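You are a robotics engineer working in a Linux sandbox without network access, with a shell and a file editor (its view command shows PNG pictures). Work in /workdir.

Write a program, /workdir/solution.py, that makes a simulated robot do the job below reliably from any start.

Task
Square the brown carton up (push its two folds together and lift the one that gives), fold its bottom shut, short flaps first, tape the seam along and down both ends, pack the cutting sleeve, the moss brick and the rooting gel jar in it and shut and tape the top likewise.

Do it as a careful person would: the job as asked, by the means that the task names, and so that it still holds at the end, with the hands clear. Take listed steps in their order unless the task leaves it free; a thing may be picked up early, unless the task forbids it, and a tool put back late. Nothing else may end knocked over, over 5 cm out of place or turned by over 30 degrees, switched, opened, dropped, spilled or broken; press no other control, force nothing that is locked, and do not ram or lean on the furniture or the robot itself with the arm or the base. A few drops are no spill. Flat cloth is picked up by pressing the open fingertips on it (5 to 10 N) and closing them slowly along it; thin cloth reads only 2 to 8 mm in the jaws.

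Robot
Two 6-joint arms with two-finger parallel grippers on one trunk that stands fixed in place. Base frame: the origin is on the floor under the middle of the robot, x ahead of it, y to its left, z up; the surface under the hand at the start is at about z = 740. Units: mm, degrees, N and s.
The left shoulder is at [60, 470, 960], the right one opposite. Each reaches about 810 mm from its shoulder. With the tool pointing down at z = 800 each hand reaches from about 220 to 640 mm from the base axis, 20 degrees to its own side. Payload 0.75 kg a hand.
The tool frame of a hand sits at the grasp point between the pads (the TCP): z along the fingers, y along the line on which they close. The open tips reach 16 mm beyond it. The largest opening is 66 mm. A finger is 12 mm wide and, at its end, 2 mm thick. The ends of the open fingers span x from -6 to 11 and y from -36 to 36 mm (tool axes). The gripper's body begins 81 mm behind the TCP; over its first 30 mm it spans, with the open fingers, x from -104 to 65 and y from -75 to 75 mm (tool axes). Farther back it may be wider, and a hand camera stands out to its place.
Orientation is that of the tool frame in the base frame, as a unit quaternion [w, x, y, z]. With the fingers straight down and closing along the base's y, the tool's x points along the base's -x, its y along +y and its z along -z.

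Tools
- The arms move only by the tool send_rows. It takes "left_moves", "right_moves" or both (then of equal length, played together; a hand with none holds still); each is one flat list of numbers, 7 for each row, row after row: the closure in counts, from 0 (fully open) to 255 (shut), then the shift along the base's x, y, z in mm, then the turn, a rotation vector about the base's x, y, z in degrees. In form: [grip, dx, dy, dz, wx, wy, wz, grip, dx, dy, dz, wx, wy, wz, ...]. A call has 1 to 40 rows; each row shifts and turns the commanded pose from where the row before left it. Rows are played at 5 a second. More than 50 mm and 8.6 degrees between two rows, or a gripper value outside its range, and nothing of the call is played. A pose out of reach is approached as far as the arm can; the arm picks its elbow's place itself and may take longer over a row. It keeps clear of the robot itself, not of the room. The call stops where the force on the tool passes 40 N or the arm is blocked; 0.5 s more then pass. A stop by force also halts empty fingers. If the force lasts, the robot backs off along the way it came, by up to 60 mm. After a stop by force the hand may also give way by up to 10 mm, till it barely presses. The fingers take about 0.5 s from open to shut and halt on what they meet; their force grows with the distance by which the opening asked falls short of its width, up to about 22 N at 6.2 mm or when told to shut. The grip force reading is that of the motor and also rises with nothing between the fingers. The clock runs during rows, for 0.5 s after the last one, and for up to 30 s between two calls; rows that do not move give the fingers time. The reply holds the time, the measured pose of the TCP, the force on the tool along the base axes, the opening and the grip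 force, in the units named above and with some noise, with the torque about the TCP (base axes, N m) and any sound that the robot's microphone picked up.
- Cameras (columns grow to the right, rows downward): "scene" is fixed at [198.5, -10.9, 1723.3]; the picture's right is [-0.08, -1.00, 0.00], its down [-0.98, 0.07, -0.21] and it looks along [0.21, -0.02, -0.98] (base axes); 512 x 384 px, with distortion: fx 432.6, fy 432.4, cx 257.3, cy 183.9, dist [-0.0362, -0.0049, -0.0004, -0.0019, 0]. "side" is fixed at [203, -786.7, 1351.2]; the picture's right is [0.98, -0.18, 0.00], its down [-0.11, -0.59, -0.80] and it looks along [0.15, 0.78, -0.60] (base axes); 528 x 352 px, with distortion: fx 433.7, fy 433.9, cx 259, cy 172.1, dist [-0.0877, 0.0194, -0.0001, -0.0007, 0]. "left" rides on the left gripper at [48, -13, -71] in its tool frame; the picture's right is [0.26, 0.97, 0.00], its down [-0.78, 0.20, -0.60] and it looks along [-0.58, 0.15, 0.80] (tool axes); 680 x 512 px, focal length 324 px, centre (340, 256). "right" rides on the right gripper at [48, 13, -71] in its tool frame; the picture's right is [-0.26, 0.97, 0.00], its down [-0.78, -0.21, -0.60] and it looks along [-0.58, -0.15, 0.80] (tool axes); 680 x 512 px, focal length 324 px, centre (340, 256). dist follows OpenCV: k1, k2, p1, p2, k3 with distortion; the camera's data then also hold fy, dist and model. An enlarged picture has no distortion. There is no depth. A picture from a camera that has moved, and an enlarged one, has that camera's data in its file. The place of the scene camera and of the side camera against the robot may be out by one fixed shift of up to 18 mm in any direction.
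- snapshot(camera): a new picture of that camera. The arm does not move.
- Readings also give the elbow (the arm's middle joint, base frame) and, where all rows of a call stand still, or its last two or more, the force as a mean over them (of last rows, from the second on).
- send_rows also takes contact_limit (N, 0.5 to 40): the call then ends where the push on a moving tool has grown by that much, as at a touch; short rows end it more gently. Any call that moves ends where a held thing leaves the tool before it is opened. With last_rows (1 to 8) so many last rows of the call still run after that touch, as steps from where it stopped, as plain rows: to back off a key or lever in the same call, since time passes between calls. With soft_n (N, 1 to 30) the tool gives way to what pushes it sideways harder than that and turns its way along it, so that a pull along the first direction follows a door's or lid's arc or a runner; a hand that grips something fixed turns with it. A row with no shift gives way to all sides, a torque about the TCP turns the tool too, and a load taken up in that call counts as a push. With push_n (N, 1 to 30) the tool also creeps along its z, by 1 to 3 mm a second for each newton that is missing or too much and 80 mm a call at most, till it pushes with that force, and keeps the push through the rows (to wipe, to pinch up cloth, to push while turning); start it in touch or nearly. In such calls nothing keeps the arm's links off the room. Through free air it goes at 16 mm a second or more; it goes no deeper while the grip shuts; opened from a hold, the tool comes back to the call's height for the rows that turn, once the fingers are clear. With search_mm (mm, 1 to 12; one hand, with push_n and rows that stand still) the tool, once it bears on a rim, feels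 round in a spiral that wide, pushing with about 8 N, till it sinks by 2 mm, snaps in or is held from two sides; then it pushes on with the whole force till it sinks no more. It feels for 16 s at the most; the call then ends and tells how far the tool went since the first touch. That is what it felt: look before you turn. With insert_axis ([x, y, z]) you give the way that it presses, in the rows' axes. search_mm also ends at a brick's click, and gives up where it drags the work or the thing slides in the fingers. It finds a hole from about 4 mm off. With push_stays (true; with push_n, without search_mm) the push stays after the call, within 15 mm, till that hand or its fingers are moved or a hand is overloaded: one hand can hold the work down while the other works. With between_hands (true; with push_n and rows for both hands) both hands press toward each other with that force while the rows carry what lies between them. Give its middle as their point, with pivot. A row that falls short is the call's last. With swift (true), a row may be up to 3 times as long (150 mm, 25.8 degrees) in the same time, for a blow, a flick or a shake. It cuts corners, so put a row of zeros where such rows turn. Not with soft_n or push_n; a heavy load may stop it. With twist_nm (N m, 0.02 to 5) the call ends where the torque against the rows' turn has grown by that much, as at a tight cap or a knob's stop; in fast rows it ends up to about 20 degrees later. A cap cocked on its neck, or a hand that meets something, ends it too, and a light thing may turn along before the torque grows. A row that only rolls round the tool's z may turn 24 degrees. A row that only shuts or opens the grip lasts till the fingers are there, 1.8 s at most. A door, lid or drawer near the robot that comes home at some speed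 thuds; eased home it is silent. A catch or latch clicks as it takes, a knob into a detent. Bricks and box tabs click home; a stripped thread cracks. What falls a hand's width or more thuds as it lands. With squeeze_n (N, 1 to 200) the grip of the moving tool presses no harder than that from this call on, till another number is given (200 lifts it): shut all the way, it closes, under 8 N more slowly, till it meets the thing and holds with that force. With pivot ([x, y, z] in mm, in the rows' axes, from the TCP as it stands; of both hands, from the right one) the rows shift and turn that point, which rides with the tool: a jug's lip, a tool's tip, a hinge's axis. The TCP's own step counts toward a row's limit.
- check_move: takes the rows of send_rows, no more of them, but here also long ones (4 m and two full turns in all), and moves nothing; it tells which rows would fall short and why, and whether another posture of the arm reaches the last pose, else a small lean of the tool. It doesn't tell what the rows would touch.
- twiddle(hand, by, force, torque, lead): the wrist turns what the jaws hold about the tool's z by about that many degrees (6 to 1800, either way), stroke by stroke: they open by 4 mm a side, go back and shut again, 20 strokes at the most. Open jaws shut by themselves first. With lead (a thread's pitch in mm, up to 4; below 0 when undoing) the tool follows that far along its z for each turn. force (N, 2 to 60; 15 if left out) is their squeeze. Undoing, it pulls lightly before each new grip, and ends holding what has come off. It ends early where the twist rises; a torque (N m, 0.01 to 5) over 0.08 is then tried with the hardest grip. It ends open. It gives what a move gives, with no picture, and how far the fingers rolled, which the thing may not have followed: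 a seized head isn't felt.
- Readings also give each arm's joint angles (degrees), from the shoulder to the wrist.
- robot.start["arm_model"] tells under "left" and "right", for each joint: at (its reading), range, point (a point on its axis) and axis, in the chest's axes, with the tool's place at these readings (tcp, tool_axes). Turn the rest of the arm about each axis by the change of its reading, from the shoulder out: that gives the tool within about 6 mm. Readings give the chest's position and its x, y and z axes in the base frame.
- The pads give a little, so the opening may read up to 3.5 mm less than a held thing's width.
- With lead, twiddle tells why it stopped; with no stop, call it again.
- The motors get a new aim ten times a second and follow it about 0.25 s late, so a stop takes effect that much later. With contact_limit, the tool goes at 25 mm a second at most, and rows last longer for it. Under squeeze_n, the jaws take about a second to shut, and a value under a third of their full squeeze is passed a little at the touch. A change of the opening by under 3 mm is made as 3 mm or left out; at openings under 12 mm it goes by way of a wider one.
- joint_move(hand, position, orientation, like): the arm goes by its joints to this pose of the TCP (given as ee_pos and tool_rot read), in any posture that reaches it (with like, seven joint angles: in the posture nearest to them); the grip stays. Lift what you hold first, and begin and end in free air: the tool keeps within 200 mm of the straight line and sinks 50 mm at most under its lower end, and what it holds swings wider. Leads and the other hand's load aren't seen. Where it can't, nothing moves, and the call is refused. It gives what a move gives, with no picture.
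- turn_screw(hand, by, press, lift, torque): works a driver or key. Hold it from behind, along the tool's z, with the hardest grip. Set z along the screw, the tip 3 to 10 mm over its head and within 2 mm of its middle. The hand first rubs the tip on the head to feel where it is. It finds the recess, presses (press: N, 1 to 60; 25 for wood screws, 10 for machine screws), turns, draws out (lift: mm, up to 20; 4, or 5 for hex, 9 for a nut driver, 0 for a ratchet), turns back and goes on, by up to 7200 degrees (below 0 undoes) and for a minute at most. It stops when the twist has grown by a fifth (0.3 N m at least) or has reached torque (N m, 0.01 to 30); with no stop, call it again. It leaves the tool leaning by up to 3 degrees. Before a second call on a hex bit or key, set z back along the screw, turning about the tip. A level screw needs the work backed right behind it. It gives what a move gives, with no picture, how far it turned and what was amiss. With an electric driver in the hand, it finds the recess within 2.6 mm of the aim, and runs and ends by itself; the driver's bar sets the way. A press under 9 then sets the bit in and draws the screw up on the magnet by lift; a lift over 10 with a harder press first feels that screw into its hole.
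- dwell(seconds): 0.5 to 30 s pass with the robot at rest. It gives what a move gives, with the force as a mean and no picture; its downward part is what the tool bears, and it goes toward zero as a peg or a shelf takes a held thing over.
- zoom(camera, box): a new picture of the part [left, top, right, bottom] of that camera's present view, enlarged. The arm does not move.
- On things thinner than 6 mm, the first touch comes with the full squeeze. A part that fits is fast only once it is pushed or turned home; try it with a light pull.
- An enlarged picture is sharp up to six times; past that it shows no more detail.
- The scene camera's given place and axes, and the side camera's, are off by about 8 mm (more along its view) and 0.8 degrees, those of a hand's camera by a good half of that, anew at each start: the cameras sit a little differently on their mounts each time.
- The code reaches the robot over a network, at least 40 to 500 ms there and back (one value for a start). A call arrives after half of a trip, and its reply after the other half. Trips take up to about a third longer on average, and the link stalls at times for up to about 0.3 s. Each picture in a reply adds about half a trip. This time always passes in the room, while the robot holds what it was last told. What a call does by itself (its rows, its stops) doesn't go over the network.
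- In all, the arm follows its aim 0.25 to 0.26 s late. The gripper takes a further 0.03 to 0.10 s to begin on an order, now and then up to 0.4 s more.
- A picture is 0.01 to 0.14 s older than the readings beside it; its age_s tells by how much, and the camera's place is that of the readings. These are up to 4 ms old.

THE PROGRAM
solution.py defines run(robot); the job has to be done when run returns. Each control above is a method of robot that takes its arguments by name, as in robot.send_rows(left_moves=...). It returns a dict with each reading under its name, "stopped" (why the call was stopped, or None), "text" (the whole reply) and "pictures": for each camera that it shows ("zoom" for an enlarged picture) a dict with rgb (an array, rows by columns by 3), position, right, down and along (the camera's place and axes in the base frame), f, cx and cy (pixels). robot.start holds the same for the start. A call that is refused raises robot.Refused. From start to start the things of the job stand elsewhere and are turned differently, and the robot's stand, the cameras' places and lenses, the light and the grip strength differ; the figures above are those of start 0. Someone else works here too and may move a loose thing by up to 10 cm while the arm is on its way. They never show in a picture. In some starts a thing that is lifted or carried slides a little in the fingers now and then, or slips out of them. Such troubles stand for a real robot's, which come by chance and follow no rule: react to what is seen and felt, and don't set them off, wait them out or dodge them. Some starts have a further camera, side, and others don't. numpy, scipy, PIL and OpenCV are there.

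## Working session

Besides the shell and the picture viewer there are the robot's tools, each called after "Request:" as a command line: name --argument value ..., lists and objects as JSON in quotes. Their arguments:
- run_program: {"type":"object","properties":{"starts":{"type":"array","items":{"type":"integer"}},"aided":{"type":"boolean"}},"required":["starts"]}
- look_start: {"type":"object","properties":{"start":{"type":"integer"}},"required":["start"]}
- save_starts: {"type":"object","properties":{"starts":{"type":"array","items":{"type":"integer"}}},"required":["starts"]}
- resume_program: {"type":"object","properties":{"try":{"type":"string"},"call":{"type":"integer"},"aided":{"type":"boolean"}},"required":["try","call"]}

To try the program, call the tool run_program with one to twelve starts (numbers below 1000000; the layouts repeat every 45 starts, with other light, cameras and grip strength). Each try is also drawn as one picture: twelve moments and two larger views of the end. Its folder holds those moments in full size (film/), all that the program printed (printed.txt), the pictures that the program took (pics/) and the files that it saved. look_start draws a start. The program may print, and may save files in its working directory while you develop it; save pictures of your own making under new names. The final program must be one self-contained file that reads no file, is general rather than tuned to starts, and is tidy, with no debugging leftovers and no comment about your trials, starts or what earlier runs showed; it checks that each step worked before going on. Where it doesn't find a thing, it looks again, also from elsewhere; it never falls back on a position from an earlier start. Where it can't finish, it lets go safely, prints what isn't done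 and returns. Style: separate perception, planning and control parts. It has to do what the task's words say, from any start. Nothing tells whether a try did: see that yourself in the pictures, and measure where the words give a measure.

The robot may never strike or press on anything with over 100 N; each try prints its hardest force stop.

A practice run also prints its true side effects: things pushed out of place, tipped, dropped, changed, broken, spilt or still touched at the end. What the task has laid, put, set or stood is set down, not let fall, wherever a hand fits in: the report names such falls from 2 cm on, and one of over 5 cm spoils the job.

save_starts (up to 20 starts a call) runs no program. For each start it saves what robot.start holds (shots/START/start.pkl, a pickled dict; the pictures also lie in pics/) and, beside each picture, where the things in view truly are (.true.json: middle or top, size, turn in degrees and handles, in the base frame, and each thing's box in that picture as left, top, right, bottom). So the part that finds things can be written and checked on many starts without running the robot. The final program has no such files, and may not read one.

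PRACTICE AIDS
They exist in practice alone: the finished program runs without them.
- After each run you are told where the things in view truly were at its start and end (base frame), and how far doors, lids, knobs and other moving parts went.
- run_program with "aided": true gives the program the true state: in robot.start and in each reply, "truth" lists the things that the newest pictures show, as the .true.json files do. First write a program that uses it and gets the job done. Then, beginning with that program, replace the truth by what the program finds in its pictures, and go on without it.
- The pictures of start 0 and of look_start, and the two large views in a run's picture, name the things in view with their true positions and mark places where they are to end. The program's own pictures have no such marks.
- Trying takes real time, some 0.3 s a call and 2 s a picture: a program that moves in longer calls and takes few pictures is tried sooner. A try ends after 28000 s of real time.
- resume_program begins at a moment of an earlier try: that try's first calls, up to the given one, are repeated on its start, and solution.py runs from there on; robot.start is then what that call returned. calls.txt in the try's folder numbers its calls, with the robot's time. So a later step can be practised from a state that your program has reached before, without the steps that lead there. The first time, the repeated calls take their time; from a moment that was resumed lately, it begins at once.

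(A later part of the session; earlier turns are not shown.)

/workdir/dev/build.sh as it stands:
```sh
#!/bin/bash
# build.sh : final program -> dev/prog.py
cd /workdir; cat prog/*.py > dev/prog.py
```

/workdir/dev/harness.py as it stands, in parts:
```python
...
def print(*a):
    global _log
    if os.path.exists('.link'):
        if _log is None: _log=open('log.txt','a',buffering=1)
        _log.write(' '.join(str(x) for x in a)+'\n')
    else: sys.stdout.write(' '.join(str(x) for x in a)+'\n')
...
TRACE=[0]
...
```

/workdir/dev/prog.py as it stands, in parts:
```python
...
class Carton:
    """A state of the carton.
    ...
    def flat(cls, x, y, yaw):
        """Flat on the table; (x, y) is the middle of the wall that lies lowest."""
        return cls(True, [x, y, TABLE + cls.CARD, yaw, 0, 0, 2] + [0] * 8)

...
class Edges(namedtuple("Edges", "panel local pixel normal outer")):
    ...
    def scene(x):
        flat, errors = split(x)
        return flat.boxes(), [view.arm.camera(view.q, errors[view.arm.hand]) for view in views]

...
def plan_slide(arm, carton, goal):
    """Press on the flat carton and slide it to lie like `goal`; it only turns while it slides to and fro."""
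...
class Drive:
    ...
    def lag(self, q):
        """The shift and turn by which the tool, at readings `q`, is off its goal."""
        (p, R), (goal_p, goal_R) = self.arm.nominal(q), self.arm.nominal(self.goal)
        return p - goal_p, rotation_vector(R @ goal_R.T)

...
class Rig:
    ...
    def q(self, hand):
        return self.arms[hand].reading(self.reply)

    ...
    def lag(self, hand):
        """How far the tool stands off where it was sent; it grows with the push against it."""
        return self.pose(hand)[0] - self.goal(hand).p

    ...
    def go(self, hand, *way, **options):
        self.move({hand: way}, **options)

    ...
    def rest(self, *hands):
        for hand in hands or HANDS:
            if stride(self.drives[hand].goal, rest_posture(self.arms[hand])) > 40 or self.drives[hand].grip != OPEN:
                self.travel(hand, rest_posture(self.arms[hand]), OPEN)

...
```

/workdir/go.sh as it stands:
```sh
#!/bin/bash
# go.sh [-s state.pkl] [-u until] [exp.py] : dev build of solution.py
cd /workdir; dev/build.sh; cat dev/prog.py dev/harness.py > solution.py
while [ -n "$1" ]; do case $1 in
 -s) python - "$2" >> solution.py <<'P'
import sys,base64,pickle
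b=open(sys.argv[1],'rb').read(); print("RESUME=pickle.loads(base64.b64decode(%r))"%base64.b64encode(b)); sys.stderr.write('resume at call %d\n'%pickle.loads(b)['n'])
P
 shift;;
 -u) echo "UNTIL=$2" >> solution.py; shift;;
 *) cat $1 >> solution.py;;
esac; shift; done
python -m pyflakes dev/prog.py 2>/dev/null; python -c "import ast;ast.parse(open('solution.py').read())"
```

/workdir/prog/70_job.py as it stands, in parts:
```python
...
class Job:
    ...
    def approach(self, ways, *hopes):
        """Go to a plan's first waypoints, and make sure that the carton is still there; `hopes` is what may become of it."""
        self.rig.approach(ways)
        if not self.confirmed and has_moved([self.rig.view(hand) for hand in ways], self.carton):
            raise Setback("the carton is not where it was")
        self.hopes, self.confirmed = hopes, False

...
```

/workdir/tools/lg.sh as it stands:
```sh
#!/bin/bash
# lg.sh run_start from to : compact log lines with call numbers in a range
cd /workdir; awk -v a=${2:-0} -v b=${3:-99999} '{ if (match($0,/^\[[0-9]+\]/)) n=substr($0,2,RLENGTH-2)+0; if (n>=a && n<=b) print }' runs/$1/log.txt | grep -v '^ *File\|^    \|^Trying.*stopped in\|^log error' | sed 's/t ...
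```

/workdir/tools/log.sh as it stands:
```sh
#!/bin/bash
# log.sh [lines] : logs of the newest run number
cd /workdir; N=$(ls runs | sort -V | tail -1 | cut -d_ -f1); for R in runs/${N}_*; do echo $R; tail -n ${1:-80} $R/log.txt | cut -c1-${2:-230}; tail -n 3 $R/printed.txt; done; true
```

Request:
run_program --starts '[21,10,28,4,7,33]' --aided true

```text
start 21: the program ran to its end; ended at 683 s after 339 calls; force stops 1, the hardest at 40 N; side effects: none; picture: runs/090_start21/film.png
truly, at the start (base frame, mm): brown carton middle [373.0, -171.0, 742.0], turned -61.0 degrees; cutting sleeve middle [512.0, 83.0, 759.0], turned -121.0 degrees; brown carton inside top [335.0, -193.0, 818.0], turned -61.0 degrees; moss brick middle [402.0, 82.0, 756.0], turned -91.0 degrees; rooting gel jar middle [319.0, 129.0, 760.0], turned -123.0 degrees; brown carton front bottom flap middle [296.0, -214.0, 742.0], turned to 0.0 degrees (shut 90.0, open 0.0); brown carton back bottom flap middle [369.0, -345.0, 751.0], turned to 0.0 degrees (shut 90.0, open 0.0); brown carton left bottom flap middle [282.0, -182.0, 748.0], turned to 0.0 degrees (shut 90.0, open 0.0); brown carton back wall middle [447.0, -302.0, 751.0], turned to 178.0 degrees (shut 90.0, open 0.0); brown carton left wall middle [356.0, -140.0, 748.0], turned to 2.0 degrees (shut 90.0, open 0.0); brown carton right bottom flap middle [390.0, -374.0, 744.0], turned to -0.0 degrees (shut 90.0, open 0.0); brown carton right wall middle [464.0, -332.0, 744.0], turned to 2.0 degrees (shut 90.0, open 0.0); brown carton front top flap middle [451.0, -127.0, 742.0], turned to 0.0 degrees (shut 90.0, open 0.0); brown carton left top flap middle [430.0, -99.0, 748.0], turned to 0.0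 degrees (shut 90.0, open 0.0); brown carton back top flap middle [524.0, -258.0, 751.0], turned to 0.0 degrees (shut 90.0, open 0.0); brown carton right top flap middle [538.0, -291.0, 744.0], turned to -0.0 degrees (shut 90.0, open 0.0)
truly, at the end (base frame, mm): brown carton middle [477.0, -103.0, 742.0], turned -82.0 degrees; cutting sleeve middle [560.0, 261.0, 759.0], turned -90.0 degrees; brown carton inside top [433.0, -109.0, 818.0], turned -82.0 degrees; moss brick middle [469.0, 253.0, 756.0], turned 1.0 degrees; rooting gel jar middle [385.0, 247.0, 760.0], turned -122.0 degrees; brown carton back bottom flap middle [391.0, -130.0, 894.0], turned to 0.6 degrees (shut 90.0, open 0.0); brown carton back wall middle [479.0, -117.0, 895.0], turned to 95.7 degrees (shut 90.0, open 0.0); brown carton right bottom flap middle [410.0, -233.0, 818.0], turned to 0.0 degrees (shut 90.0, open 0.0); brown carton right wall middle [494.0, -220.0, 818.0], turned to 84.3 degrees (shut 90.0, open 0.0); brown carton left bottom flap middle [378.0, -11.0, 819.0], turned to 0.0 degrees (shut 90.0, open 0.0); brown carton left wall middle [462.0, 1.0, 819.0], turned to 84.3 degrees (shut 90.0, open 0.0); brown carton back top flap middle [567.0, -104.0, 895.0], turned to 0.0 degrees (shut 90.0, open 0.0); brown carton left top flap middle [546.0, 13.0, 819.0], turned to 0.0 degrees (shut 90.0, open 0.0); brown carton right top flap middle [578.0, -208.0, 818.0], turned to -0.0 degrees (shut 90.0, open 0.0); brown carton front bottom flap middle [389.0, -115.0, 742.0], turned to 0.4 degrees (shut 90.0, open 0.0); red tape gun middle [373.0, -556.0, 769.0], turned 26.0 degrees
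truly, parts that move: brown carton front bottom flap turns from 90 (shut) to 0 (open) degrees: 0 at the start, 0 to 0.4 on the way, 0.4 at the end; brown carton back bottom flap turns from 90 (shut) to 0 (open) degrees: 0 at the start, 0 to 0.6 on the way, 0.6 at the end; brown carton left bottom flap turns from 90 (shut) to 0 (open) degrees: 0 at the start, 0 to 0 on the way, 0 at the end; brown carton back wall turns from 90 (shut) to 0 (open) degrees: 178 at the start, 45 to 178 on the way, 95.7 at the end; brown carton left wall turns from 90 (shut) to 0 (open) degrees: 2 at the start, 2 to 135 on the way, 84.3 at the end; brown carton right bottom flap turns from 90 (shut) to 0 (open) degrees: -0 at the start, -0 to -0 on the way, 0 at the end; brown carton right wall turns from 90 (shut) to 0 (open) degrees: 2 at the start, 2 to 135 on the way, 84.3 at the end; brown carton front top flap turns from 90 (shut) to 0 (open) degrees: 0 at the start, 0 to 0.2 on the way, 0.2 at the end

start 10: the program ran to its end; ended at 2118 s after 843 calls; force stops 0; side effects: none; picture: runs/090_start10/film.png
truly, at the start (base frame, mm): brown carton middle [307.0, -167.0, 742.0], turned -98.0 degrees; cutting sleeve middle [451.0, 46.0, 759.0], turned -74.0 degrees; brown carton inside top [263.0, -161.0, 818.0], turned -98.0 degrees; moss brick middle [363.0, 46.0, 756.0], turned -81.0 degrees; rooting gel jar middle [279.0, 87.0, 760.0], turned -82.0 degrees; brown carton left wall middle [312.0, -133.0, 748.0], turned to 2.0 degrees (shut 90.0, open 0.0); brown carton back top flap middle [373.0, -329.0, 751.0], turned to 0.0 degrees (shut 90.0, open 0.0); brown carton left top flap middle [396.0, -145.0, 748.0], turned to 0.0 degrees (shut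 90.0, open 0.0); red tape gun middle [312.0, -613.0, 769.0], turned -7.0 degrees; brown carton left bottom flap middle [228.0, -120.0, 748.0], turned to 0.0 degrees (shut 90.0, open 0.0); brown carton front top flap middle [395.0, -180.0, 742.0], turned to 0.0 degrees (shut 90.0, open 0.0); brown carton front bottom flap middle [219.0, -155.0, 742.0], turned to 0.0 degrees (shut 90.0, open 0.0); yellow t-shirt middle [758.0, -376.0, 772.0], its own corners (two of the hem, then the upper outer ends) [[679.0, -380.0, 741.0], [751.0, -372.0, 741.0], [807.0, -474.0, 741.0], [703.0, -299.0, 741.0]], the middle of its top edge [842.0, -398.0, 745.0], 20% lying open; brown carton back wall middle [285.0, -316.0, 751.0], turned to 178.0 degrees (shut 90.0, open 0.0); carton leaflet middle [690.0, 40.0, 873.0], turned -102.0 degrees; tea towel middle [756.0, -682.0, 763.0], its own corners [[766.0, -544.0, 741.0], [687.0, -689.0, 741.0], [828.0, -790.0, 741.0], [834.0, -650.0, 752.0]], 23% lying open
truly, at the end (base frame, mm): brown carton middle [297.0, -36.0, 792.0], turned 90.0 degrees; cutting sleeve middle [378.0, -38.0, 763.0], turned -2.0 degrees; brown carton inside top [374.0, -36.0, 748.0], turned 90.0 degrees; moss brick middle [402.0, -39.0, 798.0], turned -180.0 degrees; rooting gel jar middle [335.0, -36.0, 802.0], turned -13.0 degrees; red tape gun middle [315.0, -615.0, 769.0], turned -7.0 degrees; brown carton left top flap middle [374.0, -110.0, 835.0], turned to 96.8 degrees (shut 90.0, open 0.0); brown carton left wall middle [374.0, -148.0, 792.0], turned to 89.6 degrees (shut 90.0, open 0.0)
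truly, parts that move: brown carton left wall turns from 90 (shut) to 0 (open) degrees: 2 at the start, 2 to 135 on the way, 89.6 at the end; brown carton back top flap turns from 90 (shut) to 0 (open) degrees: 0 at the start, -0.3 to 90.8 on the way, 90.7 at the end; brown carton left top flap turns from 90 (shut) to 0 (open) degrees: 0 at the start, 0 to 161.8 on the way, 96.8 at the end; brown carton left bottom flap turns from 90 (shut) to 0 (open) degrees: 0 at the start, 0 to 162.9 on the way, 92.5 at the end; brown carton front top flap turns from 90 (shut) to 0 (open) degrees: 0 at the start, -1.1 to 90.7 on the way, 90.7 at the end; brown carton front bottom flap turns from 90 (shut) to 0 (open) degrees: 0 at the start, -1.4 to 90.9 on the way, 90.6 at the end; brown carton back wall turns from 90 (shut) to 0 (open) degrees: 178 at the start, 45 to 178 on the way, 90.4 at the end; brown carton back bottom flap turns from 90 (shut) to 0 (open) degrees: 0 at the start, -1.4 to 90.9 on the way, 90.2 at the end

start 28: the program ran to its end; ended at 2159 s after 903 calls; force stops 0; side effects: none; picture: runs/090_start28/film.png
truly, at the start (base frame, mm): brown carton middle [462.0, -91.0, 742.0], turned -64.0 degrees; cutting sleeve middle [605.0, 148.0, 759.0], turned -87.0 degrees; brown carton inside top [422.0, -111.0, 818.0], turned -64.0 degrees; moss brick middle [519.0, 144.0, 756.0], turned -113.0 degrees; rooting gel jar middle [412.0, 177.0, 760.0], turned -96.0 degrees; brown carton front bottom flap middle [383.0, -131.0, 742.0], turned to 0.0 degrees (shut 90.0, open 0.0); brown carton left bottom flap middle [370.0, -98.0, 748.0], turned to 0.0 degrees (shut 90.0, open 0.0); brown carton back bottom flap middle [449.0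, -265.0, 751.0], turned to 0.0 degrees (shut 90.0, open 0.0); brown carton left wall middle [446.0, -60.0, 748.0], turned to 2.0 degrees (shut 90.0, open 0.0); brown carton back wall middle [529.0, -226.0, 751.0], turned to 178.0 degrees (shut 90.0, open 0.0); brown carton left top flap middle [523.0, -22.0, 748.0], turned to 0.0 degrees (shut 90.0, open 0.0); brown carton front top flap middle [542.0, -52.0, 742.0], turned to 0.0 degrees (shut 90.0, open 0.0); brown carton back top flap middle [608.0, -186.0, 751.0], turned to 0.0 degrees (shut 90.0, open 0.0)
truly, at the end (base frame, mm): brown carton middle [461.0, -34.0, 792.0], turned -90.0 degrees; cutting sleeve middle [388.0, -38.0, 763.0], turned 1.0 degrees; brown carton inside top [385.0, -34.0, 748.0], turned -90.0 degrees; moss brick middle [411.0, -40.0, 798.0], turned -180.0 degrees; rooting gel jar middle [340.0, -38.0, 802.0], turned -57.0 degrees; red tape gun middle [483.0, -552.0, 769.0], turned -5.0 degrees; brown carton right top flap middle [385.0, -108.0, 834.0], turned to 97.0 degrees (shut 90.0, open 0.0); brown carton right wall middle [384.0, -146.0, 792.0], turned to 90.1 degrees (shut 90.0, open 0.0)
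truly, parts that move: brown carton front bottom flap turns from 90 (shut) to 0 (open) degrees: 0 at the start, 0 to 90.7 on the way, 90 at the end; brown carton left bottom flap turns from 90 (shut) to 0 (open) degrees: 0 at the start, 0 to 162 on the way, 90.5 at the end; brown carton back bottom flap turns from 90 (shut) to 0 (open) degrees: 0 at the start, 0 to 90.8 on the way, 90 at the end; brown carton left wall turns from 90 (shut) to 0 (open) degrees: 2 at the start, 2 to 135 on the way, 90.1 at the end; brown carton back wall turns from 90 (shut) to 0 (open) degrees: 178 at the start, 45 to 178 on the way, 89.9 at the end; brown carton left top flap turns from 90 (shut) to 0 (open) degrees: 0 at the start, 0 to 162.1 on the way, 97.3 at the end; brown carton front top flap turns from 90 (shut) to 0 (open) degrees: 0 at the start, -0.7 to 90.8 on the way, 90.7 at the end; brown carton back top flap turns from 90 (shut) to 0 (open) degrees: 0 at the start, -1 to 90.8 on the way, 90.8 at the end

start 4: the program ran to its end; ended at 513 s after 247 calls; force stops 0; side effects: none; picture: runs/090_start4/film.png
truly, at the start (base frame, mm): brown carton middle [474.0, -281.0, 742.0], turned -99.0 degrees; cutting sleeve middle [558.0, 2.0, 759.0], turned -90.0 degrees; brown carton inside top [430.0, -274.0, 818.0], turned -99.0 degrees; moss brick middle [450.0, 21.0, 756.0], turned -71.0 degrees; rooting gel jar middle [366.0, -1.0, 760.0], turned -100.0 degrees; brown carton back bottom flap middle [364.0, -416.0, 751.0], turned to 0.0 degrees (shut 90.0, open 0.0); brown carton left bottom flap middle [396.0, -233.0, 748.0], turned to 0.0 degrees (shut 90.0, open 0.0); brown carton back wall middle [452.0, -429.0, 751.0], turned to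 178.0 degrees (shut 90.0, open 0.0); brown carton front bottom flap middle [386.0, -267.0, 742.0], turned to 0.0 degrees (shut 90.0, open 0.0); brown carton left wall middle [480.0, -246.0, 748.0], turned to 2.0 degrees (shut 90.0, open 0.0); brown carton back top flap middle [539.0, -442.0, 751.0], turned to 0.0 degrees (shut 90.0, open 0.0); brown carton front top flap middle [562.0, -294.0, 742.0], turned to 0.0 degrees (shut 90.0, open 0.0); brown carton left top flap middle [564.0, -259.0, 748.0], turned to 0.0 degrees (shut 90.0, open 0.0); carton leaflet middle [738.0, -63.0, 873.0], turned -96.0 degrees; red tape gun middle [428.0, -669.0, 769.0], turned -4.0 degrees
truly, at the end (base frame, mm): cutting sleeve middle [558.0, 247.0, 759.0], turned 0.0 degrees; brown carton inside top [283.0, -166.0, 818.0], turned -48.0 degrees; moss brick middle [420.0, 250.0, 756.0], turned 0.0 degrees; rooting gel jar middle [328.0, 249.0, 760.0], turned -69.0 degrees; brown carton back bottom flap middle [351.0, -307.0, 751.0], turned to 0.0 degrees (shut 90.0, open 0.0); brown carton left wall middle [293.0, -110.0, 748.0], turned to 2.0 degrees (shut 90.0, open 0.0); brown carton left top flap middle [356.0, -53.0, 748.0], turned to 0.0 degrees (shut 90.0, open 0.0); brown carton front top flap middle [382.0, -76.0, 742.0], turned to 0.0 degrees (shut 90.0, open 0.0); brown carton left bottom flap middle [230.0, -167.0, 748.0], turned to 0.0 degrees (shut 90.0, open 0.0); brown carton back wall middle [417.0, -247.0, 751.0], turned to 178.0 degrees (shut 90.0, open 0.0); brown carton front bottom flap middle [250.0, -195.0, 742.0], turned to 0.0 degrees (shut 90.0, open 0.0); brown carton back top flap middle [483.0, -187.0, 751.0], turned to -0.9 degrees (shut 90.0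, open 0.0); brown carton right top flap middle [503.0, -216.0, 744.0], turned to 0.0 degrees (shut 90.0, open 0.0); red tape gun middle [428.0, -669.0, 769.0], turned -4.0 degrees
truly, parts that move: brown carton back bottom flap turns from 90 (shut) to 0 (open) degrees: 0 at the start, 0 to 0 on the way, 0 at the end; brown carton left bottom flap turns from 90 (shut) to 0 (open) degrees: 0 at the start, 0 to 0 on the way, 0 at the end; brown carton back wall turns from 90 (shut) to 0 (open) degrees: 178 at the start, 178 to 178 on the way, 178 at the end; brown carton front bottom flap turns from 90 (shut) to 0 (open) degrees: 0 at the start, 0 to 0 on the way, 0 at the end; brown carton left wall turns from 90 (shut) to 0 (open) degrees: 2 at the start, 2 to 2 on the way, 2 at the end; brown carton back top flap turns from 90 (shut) to 0 (open) degrees: 0 at the start, -0.9 to 0 on the way, -0.9 at the end; brown carton front top flap turns from 90 (shut) to 0 (open) degrees: 0 at the start, 0 to 0 on the way, 0 at the end; brown carton left top flap turns from 90 (shut) to 0 (open) degrees: 0 at the start, 0 to 0 on the way, 0 at the end

start 7: the program ran to its end; ended at 522 s after 221 calls; force stops 0; side effects: none; picture: runs/090_start7/film.png
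truly, at the start (base frame, mm): brown carton middle [388.0, -233.0, 742.0], turned -113.0 degrees; cutting sleeve middle [513.0, 70.0, 759.0], turned -112.0 degrees; brown carton inside top [347.0, -216.0, 818.0], turned -113.0 degrees; moss brick middle [419.0, 42.0, 756.0], turned -90.0 degrees; rooting gel jar middle [328.0, 83.0, 760.0], turned -78.0 degrees; brown carton back top flap middle [412.0, -406.0, 751.0], turned to 0.0 degrees (shut 90.0, open 0.0); brown carton back wall middle [330.0, -372.0, 751.0], turned to 178.0 degrees (shut 90.0, open 0.0); brown carton front top flap middle [470.0, -268.0, 742.0], turned to 0.0 degrees (shut 90.0, open 0.0); brown carton left top flap middle [480.0, -234.0, 748.0], turned to 0.0 degrees (shut 90.0, open 0.0); brown carton left wall middle [402.0, -201.0, 748.0], turned to 2.0 degrees (shut 90.0, open 0.0); brown carton right top flap middle [395.0, -437.0, 744.0], turned to -0.0 degrees (shut 90.0, open 0.0); brown carton right wall middle [316.0, -404.0, 744.0], turned to 2.0 degrees (shut 90.0, open 0.0); brown carton back bottom flap middle [248.0, -337.0, 751.0], turned to 0.0 degrees (shut 90.0, open 0.0); brown carton front bottom flap middle [306.0, -199.0, 742.0], turned to 0.0 degrees (shut 90.0, open 0.0); brown carton left bottom flap middle [323.0, -168.0, 748.0], turned to 0.0 degrees (shut 90.0, open 0.0); brown carton right bottom flap middle [238.0, -371.0, 744.0], turned to -0.0 degrees (shut 90.0, open 0.0)
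truly, at the end (base frame, mm): brown carton middle [318.0, -136.0, 742.0], turned -51.0 degrees; cutting sleeve middle [537.0, 254.0, 759.0], turned -91.0 degrees; brown carton inside top [284.0, -164.0, 818.0], turned -51.0 degrees; moss brick middle [446.0, 244.0, 756.0], turned 1.0 degrees; rooting gel jar middle [354.0, 245.0, 760.0], turned 12.0 degrees; brown carton back bottom flap middle [344.0, -309.0, 751.0], turned to 0.0 degrees (shut 90.0, open 0.0); brown carton right bottom flap middle [369.0, -333.0, 744.0], turned to -0.0 degrees (shut 90.0, open 0.0); brown carton left wall middle [296.0, -109.0, 748.0], turned to 2.0 degrees (shut 90.0, open 0.0); brown carton left top flap middle [362.0, -55.0, 748.0], turned to 0.0 degrees (shut 90.0, open 0.0); brown carton front top flap middle [387.0, -80.0, 742.0], turned to 0.0 degrees (shut 90.0, open 0.0); brown carton back wall middle [413.0, -252.0, 751.0], turned to 178.0 degrees (shut 90.0, open 0.0); brown carton left bottom flap middle [230.0, -163.0, 748.0], turned to 0.0 degrees (shut 90.0, open 0.0); brown carton right wall middle [435.0, -280.0, 744.0], turned to 2.0 degrees (shut 90.0, open 0.0); brown carton front bottom flap middle [249.0, -192.0, 742.0], turned to 0.0 degrees (shut 90.0, open 0.0); brown carton back top flap middle [482.0, -196.0, 751.0], turned to 0.0 degrees (shut 90.0, open 0.0); brown carton right top flap middle [501.0, -226.0, 744.0], turned to -0.0 degrees (shut 90.0, open 0.0)
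truly, parts that move: brown carton back top flap turns from 90 (shut) to 0 (open) degrees: 0 at the start, 0 to 0 on the way, 0 at the end; brown carton back wall turns from 90 (shut) to 0 (open) degrees: 178 at the start, 178 to 178 on the way, 178 at the end; brown carton front top flap turns from 90 (shut) to 0 (open) degrees: 0 at the start, 0 to 0 on the way, 0 at the end; brown carton left top flap turns from 90 (shut) to 0 (open) degrees: 0 at the start, 0 to 0 on the way, 0 at the end; brown carton left wall turns from 90 (shut) to 0 (open) degrees: 2 at the start, 2 to 2 on the way, 2 at the end; brown carton right top flap turns from 90 (shut) to 0 (open) degrees: -0 at the start, -0 to -0 on the way, -0 at the end; brown carton right wall turns from 90 (shut) to 0 (open) degrees: 2 at the start, 2 to 2 on the way, 2 at the end; brown carton back bottom flap turns from 90 (shut) to 0 (open) degrees: 0 at the start, 0 to 0 on the way, 0 at the end

start 33: the program ran to its end; ended at 2294 s after 1014 calls; force stops 0; side effects: none; picture: runs/090_start33/film.png
truly, at the start (base frame, mm): brown carton middle [428.0, -28.0, 742.0], turned -78.0 degrees; cutting sleeve middle [560.0, 177.0, 759.0], turned -83.0 degrees; brown carton inside top [385.0, -37.0, 818.0], turned -78.0 degrees; moss brick middle [468.0, 169.0, 756.0], turned -113.0 degrees; rooting gel jar middle [364.0, 163.0, 760.0], turned -99.0 degrees; brown carton left bottom flap middle [338.0, -11.0, 748.0], turned to 0.0 degrees (shut 90.0, open 0.0); brown carton front bottom flap middle [342.0, -46.0, 742.0], turned to 0.0 degrees (shut 90.0, open 0.0); brown carton left wall middle [421.0, 7.0, 748.0], turned to 2.0 degrees (shut 90.0, open 0.0); brown carton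 back bottom flap middle [373.0, -193.0, 751.0], turned to 0.0 degrees (shut 90.0, open 0.0); brown carton back wall middle [460.0, -174.0, 751.0], turned to 178.0 degrees (shut 90.0, open 0.0); brown carton left top flap middle [504.0, 24.0, 748.0], turned to 0.0 degrees (shut 90.0, open 0.0); brown carton right wall middle [467.0, -209.0, 744.0], turned to 2.0 degrees (shut 90.0, open 0.0); brown carton front top flap middle [515.0, -9.0, 742.0], turned to 0.0 degrees (shut 90.0, open 0.0); brown carton back top flap middle [547.0, -156.0, 751.0], turned to 0.0 degrees (shut 90.0, open 0.0); carton leaflet middle [724.0, 195.0, 873.0], turned -91.0 degrees
truly, at the end (base frame, mm): brown carton middle [451.0, -19.0, 792.0], turned -90.0 degrees; cutting sleeve middle [377.0, -23.0, 762.0], turned 0.0 degrees; brown carton inside top [374.0, -19.0, 748.0], turned -90.0 degrees; moss brick middle [401.0, -20.0, 797.0], turned 1.0 degrees; rooting gel jar middle [329.0, -20.0, 801.0], turned -89.0 degrees; red tape gun middle [452.0, -560.0, 769.0], turned -13.0 degrees; brown carton right top flap middle [374.0, -93.0, 837.0], turned to 93.8 degrees (shut 90.0, open 0.0); brown carton right wall middle [374.0, -131.0, 792.0], turned to 89.6 degrees (shut 90.0, open 0.0)
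truly, parts that move: brown carton left bottom flap turns from 90 (shut) to 0 (open) degrees: 0 at the start, 0 to 157.5 on the way, 89.7 at the end; brown carton front bottom flap turns from 90 (shut) to 0 (open) degrees: 0 at the start, -1.5 to 90.5 on the way, 90 at the end; brown carton left wall turns from 90 (shut) to 0 (open) degrees: 2 at the start, 2 to 135 on the way, 89.6 at the end; brown carton back bottom flap turns from 90 (shut) to 0 (open) degrees: 0 at the start, -1.4 to 90.6 on the way, 90 at the end; brown carton back wall turns from 90 (shut) to 0 (open) degrees: 178 at the start, 45 to 178 on the way, 90.4 at the end; brown carton left top flap turns from 90 (shut) to 0 (open) degrees: 0 at the start, 0 to 159.4 on the way, 93.4 at the end; brown carton right wall turns from 90 (shut) to 0 (open) degrees: 2 at the start, 2 to 135 on the way, 89.6 at the end; brown carton front top flap turns from 90 (shut) to 0 (open) degrees: 0 at the start, -1.1 to 90.7 on the way, 90.5 at the end
```

```bash
cd /workdir; for s in 21 4 7; do echo == $s; tools/lg.sh 090_start$s 120 999 150 | tail -n 45; done
```

```text
== 21
[125] brick [469.5 250. 740. ] 0.0 0.73 err [-1.3 -1. ] -0.7 z 756.0 tilt 0
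[125] > put_aside rooting gel jar
[130] jar [318. 126.5 740. ] 0.0 0.81 err [-2.2 -1.3] -56.7 z 760.0 tilt 0
[146] jar [384. 246. 740.] 0.0 0.77 err [-2.8 0.6] -57.7 z 760.0 tilt 0
## square the carton up call 146 t 261 robot t 276.6
[146] > open_up 0
[146] > slide_flat
[157] EST 1 [ 381.8 -118.3 745.3 -81. 1.9] [-0.9 0. 0.2 0.6] 0.98
[157] > slide_flat
[169] EST 1 [ 395. -115.7 744.2 -89.7 1.9] [-0.5 0. -0.1 0.4] 0.9 sleeve[560, 261, 759] y-90 t0 brick[469, 253, 756] y1 t0 gun[373, -556, 769] y26 t0 
[201] EST 1 [ 393.8 -114.7 745. -89.8 1.8] [-0.5 0. 0.5 0.2] 0.97
[201] > open_up 2
[232] EST 1 [ 392.8 -117.4 744.7 -89.8 1.9] [-0.2 0. 0.3 0.2] 0.97
[232] > open_up -1.5
[240] STOPPED stopped in row 8 (left hand): force 40 N 
[240] > recover
[249] EST 1 [ 393.1 -116.8 745.8 -89.7 2. ] [-0.2 0. 0.8 0.1] 0.98
[249] > open_up 0
[277] EST 1 [ 394.7 -122.1 743.3 -89.2 84.2] [ 0.2 0. -0.1 -0.5] 0.84
[277] > stand_up
[298] EST 1 [ 476.1 -105. 743.6 -81.9 84.4] [-0. 2.2 1.6 -1. ] 0.91
[298] > stand_up
Trying to stand the carton up: no free way for the right arm.
[299] > recover
[308] EST 1 [ 476. -105.1 743.2 -82.1 84.7] [-0.9 2.1 0.6 0.1] 0.82
[308] > stand_up
Trying to stand the carton up: no free way for the right arm.
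[309] > recover
[318] EST 1 [ 476.6 -105.2 744.1 -82.1 84.9] [3.6 1.6 0.4 0.4] 0.77
[318] > stand_up
Trying to stand the carton up: no free way for the right arm.
[319] > recover
[328] EST 1 [ 476.2 -105.7 744.2 -82.2 84.6] [0.5 2.3 1.1 0.1] 0.81
[328] > stand_up
Trying to stand the carton up: no free way for the right arm.
[329] > recover
[338] EST 1 [ 476.2 -105.4 743.4 -82.1 84.5] [-0.2 1.9 0.3 0.1] 0.81
## FAILED
Traceback (most recent call last):
<run_path>.GiveUp: could not stand the carton up
[339] error | TRUE babof=1 carton[477, -103, 742] y-82 t0 sleeve[560, 261, 759] y-90 t0 brick[469, 253, 756] y1 t0 gun[373, -556, 769] y26 t0 jar[385,
== 4
[130] brick [422.5 252. 740. ] 0.0 0.71 err [-0.9 0.2] -0.3 z 756.0 tilt 0
[130] > put_aside rooting gel jar
[133] jar [371.5 0.5 740. ] 0.0 0.87 err [ 0.9 -0.1] -80.3 z 760.0 tilt 0
[146] jar [349.5 68.5 740. ] 0.0 0.9 err [1.2 0. ] -81.3 z 760.0 tilt 0
[149] jar [347. 68.5 740. ] 0.0 0.88 err [-1.3 0. ] -81.3 z 760.0 tilt 0
[163] jar [330. 250. 740.] 0.0 0.69 err [-1.4 -0.4] 68.7 z 760.0 tilt 0
## square the carton up call 163 t 297 robot t 310.8
[163] > open_up 0
[163] > slide_flat
[175] EST 1 [ 308. -154.9 743.1 -34.5 2.7] [-2.5 0. -0.1 0.1] 0.95 sleeve[558, 247, 759] y0 t0 brick[420, 250, 756] y0 t0 gun[428, -669, 769] y-4 t0 j
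[175] > slide_flat
[186] EST 1 [ 318. -140.3 743.1 -44.2 2.6] [-2.6 0. 0.1 0.2] 0.95 batf=-1 sleeve[558, 247, 759] y0 t0 brick[420, 250, 756] y0 t0 gun[428, -669, 769] y
[186] > slide_flat
[199] EST 1 [ 319.1 -134.4 742.2 -45.6 3.8] [-3.1 0. 0.8 2.3] 0.87 batf=-1 sleeve[558, 247, 759] y0 t0 brick[420, 250, 756] y0 t0 gun[428, -669, 769] 
[199] > slide_flat
[211] EST 1 [ 324.8 -131.6 742.1 -48.8 3.6] [-2.5 0. 2.2 2.9] 0.89 batf=-1 sleeve[558, 247, 759] y0 t0 brick[420, 250, 756] y0 t0 gun[428, -669, 769] 
[211] > slide_flat
[222] EST 1 [ 343.5 -122.7 743.5 -60.2 2.5] [-0.8 0. 1.9 2.1] 0.92
[222] > slide_flat
[234] EST 1 [ 323.3 -136. 743.2 -47.7 2.8] [-2.6 0. 0.7 1.3] 0.94 batf=-1 sleeve[558, 247, 759] y0 t0 brick[420, 250, 756] y0 t0 gun[428, -669, 769] y
[234] > slide_flat
[246] EST 1 [ 321.6 -134.1 743.6 -48. 2.6] [-1.1 0. 0.5 0.9] 0.95 batf=-1 sleeve[558, 247, 759] y0 t0 brick[420, 250, 756] y0 t0 gun[428, -669, 769] y
## FAILED
tempt
<run_path>.GiveUp: could not slide the flat carton within reach
[247] error | TRUE batf=-1 sleeve[558, 247, 759] y0 t0 brick[420, 250, 756] y0 t0 gun[428, -669, 769] y-4 t0 jar[328, 249, 760] y-69 t0
== 7
[125] brick [450. 250. 740.] 0.0 0.68 err [1.1 0.7] -1.6 z 756.0 tilt 0
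[125] > put_aside rooting gel jar
[130] jar [332.5 86.5 740. ] 0.0 0.81 err [-0.1 -0.6] 77.4 z 760.0 tilt 0
[139] jar [358. 250. 740.] 0.0 0.76 err [1.1 0.7] -12.6 z 760.0 tilt 0
## square the carton up call 139 t 287 robot t 306.1
[139] > open_up 0
[139] > slide_flat
[151] EST 1 [ 360.8 -118.3 742.2 -69.8 2.1] [-1. 0. 1.1 0.3] 0.91
[151] > slide_flat
[161] EST 1 [ 336.4 -125.5 742.4 -57.2 1.8] [-1.3 0. 1.6 0.6] 0.95
[161] > slide_flat
[171] EST 1 [ 326.1 -133.7 742.7 -50. 2.4] [0.3 0. 0.3 0.3] 0.97 sleeve[537, 254, 759] y-91 t0 brick[446, 244, 756] y1 t0 gun[402, -647, 769] y-17 t0 
[171] > slide_flat
[183] EST 1 [ 330.1 -129.6 741.9 -53.9 2.4] [-0.9 0. 1.3 0.7] 0.97
[183] > slide_flat
[195] EST 1 [ 321. -138.5 742.3 -46.7 2.7] [-3.5 0. 0.1 0.1] 0.95 sleeve[537, 254, 759] y-91 t0 brick[446, 244, 756] y1 t0 gun[402, -647, 769] y-17 t0
[195] > slide_flat
[207] EST 1 [ 313.6 -145.9 743.1 -42.4 1.7] [-1. 0. 0.1 -0.3] 0.96 sleeve[537, 254, 759] y-91 t0 brick[446, 244, 756] y1 t0 gun[402, -647, 769] y-17 t
[207] > slide_flat
[220] EST 1 [ 326.5 -132.3 742.9 -50.5 1.8] [-0.4 0. 0.6 0.2] 0.96
## FAILED
tempt
<run_path>.GiveUp: could not slide the flat carton within reach
[221] error | TRUE carton[318, -136, 742] y-51 t0 sleeve[537, 254, 759] y-91 t0 brick[446, 244, 756] y1 t0 jar[354, 245, 760] y12 t0
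```

View /workdir/runs/090_start10/film.png

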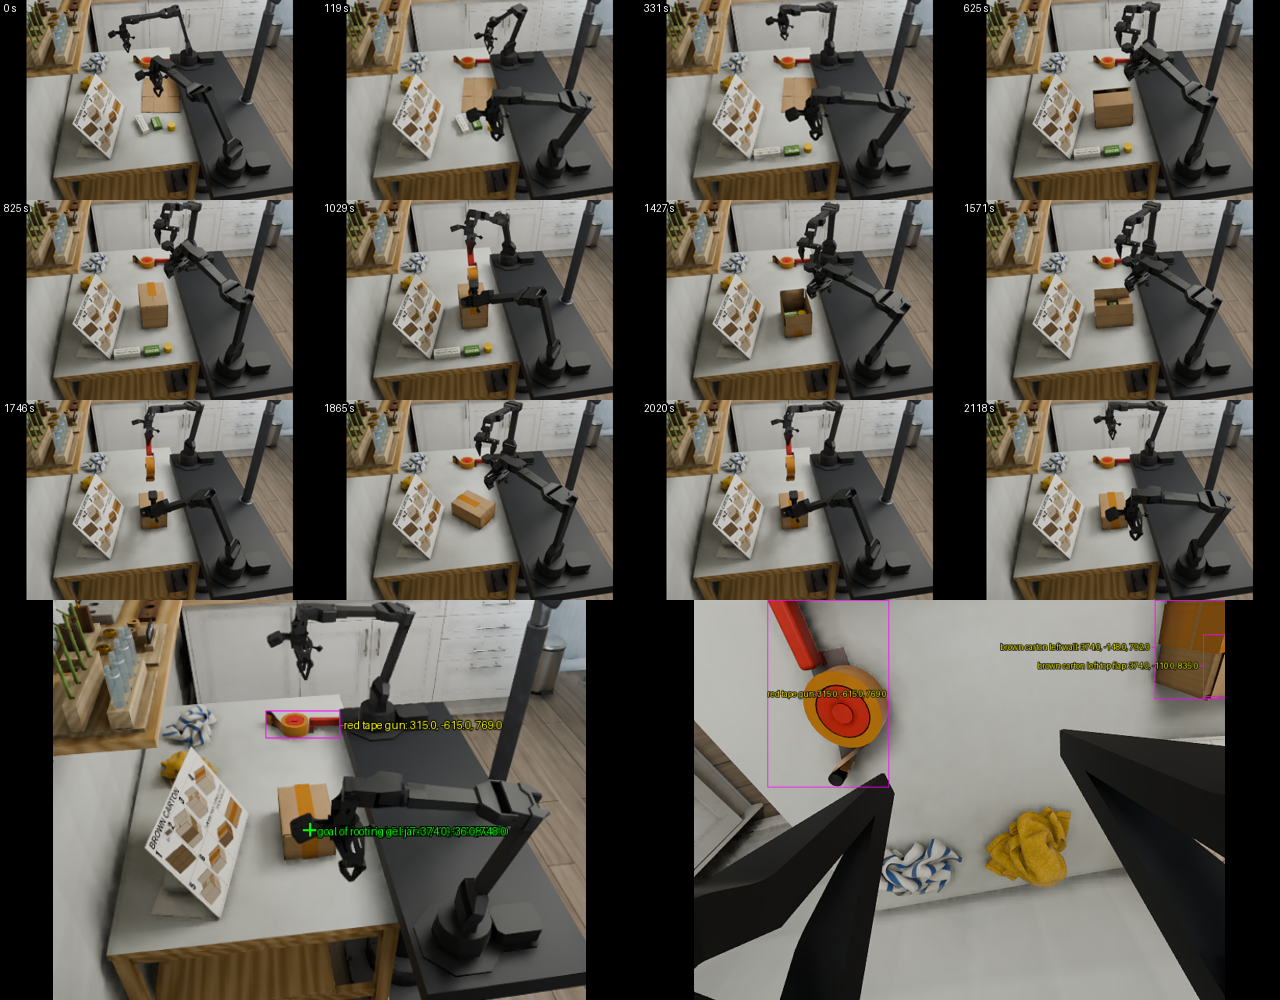

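```bash
cd /workdir && for r in 081_start4 081_start28 081_start10 081_start21 090_start10 090_start28 090_start33; do echo == $r; grep -A1 'slide_flat\|open_up' runs/$r/log.txt | grep 'EST\|open_up\|slide' | cut -c1-70 | tr '\n' ';' | sed 's/  */ /g' | cut -c1-900; echo; done; grep -h "^gauge" runs/090*/log.txt; git log --oneline 2>/dev/null | head -3; ls runs/090_start7 | head -30; grep -n "def plan_slide" -A14 runs/081_start4/solution.py 2>/dev/null
```

```text
== 081_start4
[191] > open_up;[191] > slide_flat;[202] EST 1 [ 429.3 -122.9 742.9 -101.3 1.9] [ 0.6 0. -2.1 -0.5];[202] > slide_flat;[214] EST 1 [ 406.2 -117.2 742.8 -96.1 1.9] [ 0.6 0. -0.9 0.8];[241] > open_up;[241] > slide_flat;[253] EST 1 [ 400.8 -108.7 742.8 -94.3 2. ] [0. 0. 0.1 1.4] 0.9;

== 081_start28
[160] > open_up;[160] > slide_flat;[172] EST 1 [ 393. -118.3 743. -86.2 2.1] [ 0. 0. 1.5 -0.3];

== 081_start10
[152] > open_up;[152] > slide_flat;[168] > slide_flat;[182] > slide_flat;[195] > slide_flat;[204] EST 1 [ 401.6 -111.4 743.8 -95.5 1.8] [ 0.2 0. 0. -0. ];

== 081_start21
[166] > open_up;[166] > slide_flat;[178] EST 1 [ 365.3 -121. 743.9 -74.5 1.9] [-0.2 0. -0.3 -0.3];[178] > slide_flat;[215] > open_up;[215] > slide_flat;

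== 090_start10
[150] > open_up 0;[150] > slide_flat;[160] EST 1 [ 397.9 -110.2 743.1 -94.4 1.9] [ 0. 0. -0.7 -0.3];

== 090_start28
[166] > open_up 0;[166] > slide_flat;[176] EST 1 [ 409.9 -117.4 744.6 -96.2 1.9] [ 0.2 0. -0.5 0.3];

== 090_start33
[150] > open_up 0;[150] > slide_flat;[163] EST 1 [ 395.7 -116.1 743.5 -89.8 1.9] [0.3 0. 0.2 0.3] 0.9;

gauge [-1.2  0.7  0. ] -0.2
gauge [-0.3 -1.5  0. ] -0.3
gauge [4.6 3.  0. ] 0.7
gauge [1.6 3.4 0. ] 0.2
gauge [6.  2.1 0. ] 0.3
gauge [7.9 4.7 0. ] 0.6
calls.txt
film
film.png
k_f106_sleeve.pkl
k_f111_brick.pkl
k_f125_brick.pkl
k_f130_jar.pkl
k_f139_jar.pkl
k_f85_brick.pkl
k_f85_jar.pkl
k_f85_sleeve.pkl
k_f93_sleeve.pkl
k_h144.pkl
k_h155.pkl
k_h165.pkl
k_h177.pkl
k_h189.pkl
k_h201.pkl
k_h213.pkl
k_o151.pkl
k_o161.pkl
k_o171.pkl
k_o183.pkl
k_o195.pkl
k_o207.pkl
k_o220.pkl
k_o72.pkl
k_u90.pkl
log.txt
pics
1292:def plan_slide(carton, goal, press=11.0):
1293-    """Press on the flat carton and slide it to lie like `goal`; it only turns while it slides to and fro."""
1294-
1295-    def pin(flat, height):
1296-        return fingertip(flat.centre * (1, 1, 0) + up(TABLE + 9 + height), Rz(flat.yaw + 90) @ DOWN, OPEN)
1297-
1298-    turn = goal.yaw - carton.yaw
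1299-    swings = (0, 60, -20, 60, -10) if abs(turn) > 6 else (0,)
1300-    stages = [goal.changed(y=goal.place[1] + swing, yaw=carton.yaw + turn * min(1, (i + 1) / (len(swings) - 0.9)))
1301-              for i, swing in enumerate(swings)]
1302-    return {"right": [pin(carton, 40), *(pin(flat, -press) for flat in (carton, *stages)), pin(stages[-1], 40)]}
1303-
1304-
1305-class Erection:
1306-    """Squaring the flat carton: the left hand stops the left fold, the right one pushes and lifts the other."""
```

View /workdir/runs/090_start7/film.png

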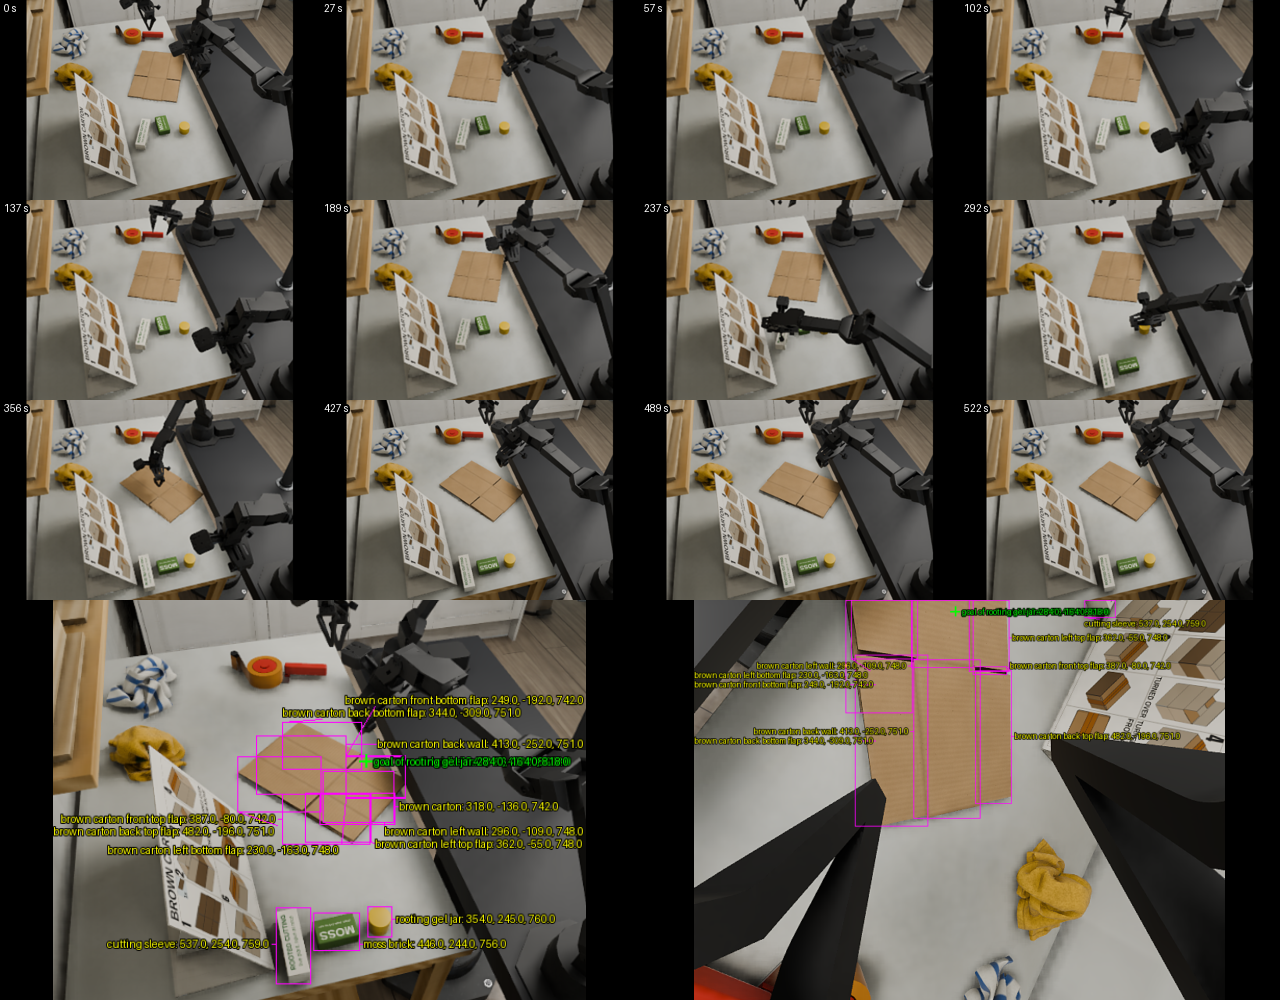

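```bash
cd /workdir && cat > exp/h1.py <<'E'
def experiment(job):
    rig=job.rig; goal = Carton.flat(400, job.scene.site[1] - 97, -94); rig.rest('left'); TRACE[0]=2
    way=plan_slide(rig.arms['right'],job.carton,goal)['right']
    rig.approach({'right':way})
    for w in way[1:]:
        rig.go('right',w,step=12); d=rig.drives['right'].lag(rig.q('right')); print('   turn lag',d[1],'T',rig.reply['right_ft_torque'])
E
./go.sh -s runs/090_start7/st_01.pkl exp/h1.py
```

```text
resume at call 139
```

Request:
resume_program --try "090_start7" --call 139 --aided true

```text
start 7: the program ran to its end; ended at 331 s after 19 calls; force stops 0; side effects: none; picture: runs/091_start7/film.png
truly, at the start (base frame, mm): brown carton middle [388.0, -233.0, 742.0], turned -113.0 degrees; cutting sleeve middle [513.0, 70.0, 759.0], turned -112.0 degrees; brown carton inside top [347.0, -216.0, 818.0], turned -113.0 degrees; moss brick middle [419.0, 42.0, 756.0], turned -90.0 degrees; rooting gel jar middle [328.0, 83.0, 760.0], turned -78.0 degrees; brown carton back top flap middle [412.0, -406.0, 751.0], turned to 0.0 degrees (shut 90.0, open 0.0); brown carton back wall middle [330.0, -372.0, 751.0], turned to 178.0 degrees (shut 90.0, open 0.0); brown carton front top flap middle [470.0, -268.0, 742.0], turned to 0.0 degrees (shut 90.0, open 0.0); brown carton left top flap middle [480.0, -234.0, 748.0], turned to 0.0 degrees (shut 90.0, open 0.0); brown carton left wall middle [402.0, -201.0, 748.0], turned to 2.0 degrees (shut 90.0, open 0.0); brown carton right top flap middle [395.0, -437.0, 744.0], turned to -0.0 degrees (shut 90.0, open 0.0); brown carton right wall middle [316.0, -404.0, 744.0], turned to 2.0 degrees (shut 90.0, open 0.0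); brown carton back bottom flap middle [248.0, -337.0, 751.0], turned to 0.0 degrees (shut 90.0, open 0.0); brown carton front bottom flap middle [306.0, -199.0, 742.0], turned to 0.0 degrees (shut 90.0, open 0.0); brown carton left bottom flap middle [323.0, -168.0, 748.0], turned to 0.0 degrees (shut 90.0, open 0.0); brown carton right bottom flap middle [238.0, -371.0, 744.0], turned to -0.0 degrees (shut 90.0, open 0.0)
truly, at the end (base frame, mm): brown carton middle [396.0, -124.0, 742.0], turned -96.0 degrees; cutting sleeve middle [537.0, 254.0, 759.0], turned -91.0 degrees; brown carton inside top [352.0, -120.0, 818.0], turned -96.0 degrees; moss brick middle [446.0, 244.0, 756.0], turned 1.0 degrees; rooting gel jar middle [354.0, 245.0, 760.0], turned 12.0 degrees; brown carton back wall middle [382.0, -273.0, 751.0], turned to 178.0 degrees (shut 90.0, open 0.0); brown carton right wall middle [379.0, -309.0, 744.0], turned to 2.0 degrees (shut 90.0, open 0.0); brown carton back bottom flap middle [294.0, -265.0, 751.0], turned to 0.0 degrees (shut 90.0, open 0.0); brown carton back top flap middle [470.0, -282.0, 751.0], turned to 0.0 degrees (shut 90.0, open 0.0); brown carton left wall middle [400.0, -89.0, 748.0], turned to 2.0 degrees (shut 90.0, open 0.0); brown carton front bottom flap middle [308.0, -116.0, 742.0], turned to 0.0 degrees (shut 90.0, open 0.0); brown carton front top flap middle [485.0, -133.0, 742.0], turned to 0.0 degrees (shut 90.0, open 0.0); brown carton right bottom flap middle [294.0, -300.0, 744.0], turned to -0.0 degrees (shut 90.0, open 0.0); brown carton right top flap middle [463.0, -317.0, 744.0], turned to -0.0 degrees (shut 90.0, open 0.0); brown carton left bottom flap middle [315.0, -81.0, 748.0], turned to 0.0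 degrees (shut 90.0, open 0.0); brown carton left top flap middle [484.0, -97.0, 748.0], turned to 0.0 degrees (shut 90.0, open 0.0)
truly, parts that move: brown carton back top flap turns from 90 (shut) to 0 (open) degrees: 0 at the start, 0 to 0 on the way, 0 at the end; brown carton back wall turns from 90 (shut) to 0 (open) degrees: 178 at the start, 178 to 178 on the way, 178 at the end; brown carton front top flap turns from 90 (shut) to 0 (open) degrees: 0 at the start, 0 to 0 on the way, 0 at the end; brown carton left top flap turns from 90 (shut) to 0 (open) degrees: 0 at the start, 0 to 0 on the way, 0 at the end; brown carton left wall turns from 90 (shut) to 0 (open) degrees: 2 at the start, 2 to 2 on the way, 2 at the end; brown carton right top flap turns from 90 (shut) to 0 (open) degrees: -0 at the start, -0 to -0 on the way, -0 at the end; brown carton right wall turns from 90 (shut) to 0 (open) degrees: 2 at the start, 2 to 2 on the way, 2 at the end; brown carton back bottom flap turns from 90 (shut) to 0 (open) degrees: 0 at the start, 0 to 0 on the way, 0 at the end
```

```bash
cd /workdir && tools/log.sh 40 200
```

```text
runs/091_start7
[142] r p[ 367 -298  805] lag[35 18 13] F[3 1 2] w66  | [ 396 -228  742] y-113 t0 s2
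[144] r p[ 367 -298  805] lag[ 0 -1  1] F[ 6  5 -4] w66  | [ 396 -228  742] y-113 t0 s2
[146] r p[ 367 -298  760] lag[ 2 -2  9] F[-4 -3 26] w65  | [ 396 -228  742] y-113 t0 s2
   turn lag [-0.1  0.1 -0.2] T [-0.09, 0.36, -0.08]
[148] r p[ 377 -183  757] lag[ 8 -4 11] F[ -5 -11  21] w66  | [ 406 -116  742] y-108 t0 s2
   turn lag [-0.  -0.4 -0. ] T [-0.48, 0.18, 0.08]
[150] r p[ 383 -125  756] lag[ 6 -4 13] F[ -6 -14  18] w66  | [405 -55 742] y-104 t0 s2
   turn lag [-0.2 -0.2 -0.4] T [-0.09, 0.0, 0.01]
[152] r p[ 388 -206  757] lag[ 2  7 12] F[6 8 4] w66  | [ 402 -125  742] y-100 t0 s2
   turn lag [ 1.1 -0.7 -0.1] T [-0.3, 0.27, -0.07]
[154] r p[ 394 -127  755] lag[ 6 -2 13] F[ -7 -13  18] w66  | [406 -55 742] y-96 t0 s2
   turn lag [-0.1 -0.5 -0.6] T [-0.28, 0.06, 0.09]
[156] r p[ 395 -197  757] lag[ 5  9 12] F[7 9 6] w66  | [ 406 -114  742] y-96 t0 s2
   turn lag [ 1.2 -1.  -0.2] T [-0.32, 0.22, -0.05]
[158] r p[ 395 -197  805] lag[ 0 -1 -1] F[-2 -1 -4] w66  | [ 403 -119  742] y-96 t0 s2
   turn lag [-0.3  0.5  0. ] T [0.1, -0.16, 0.03]
```

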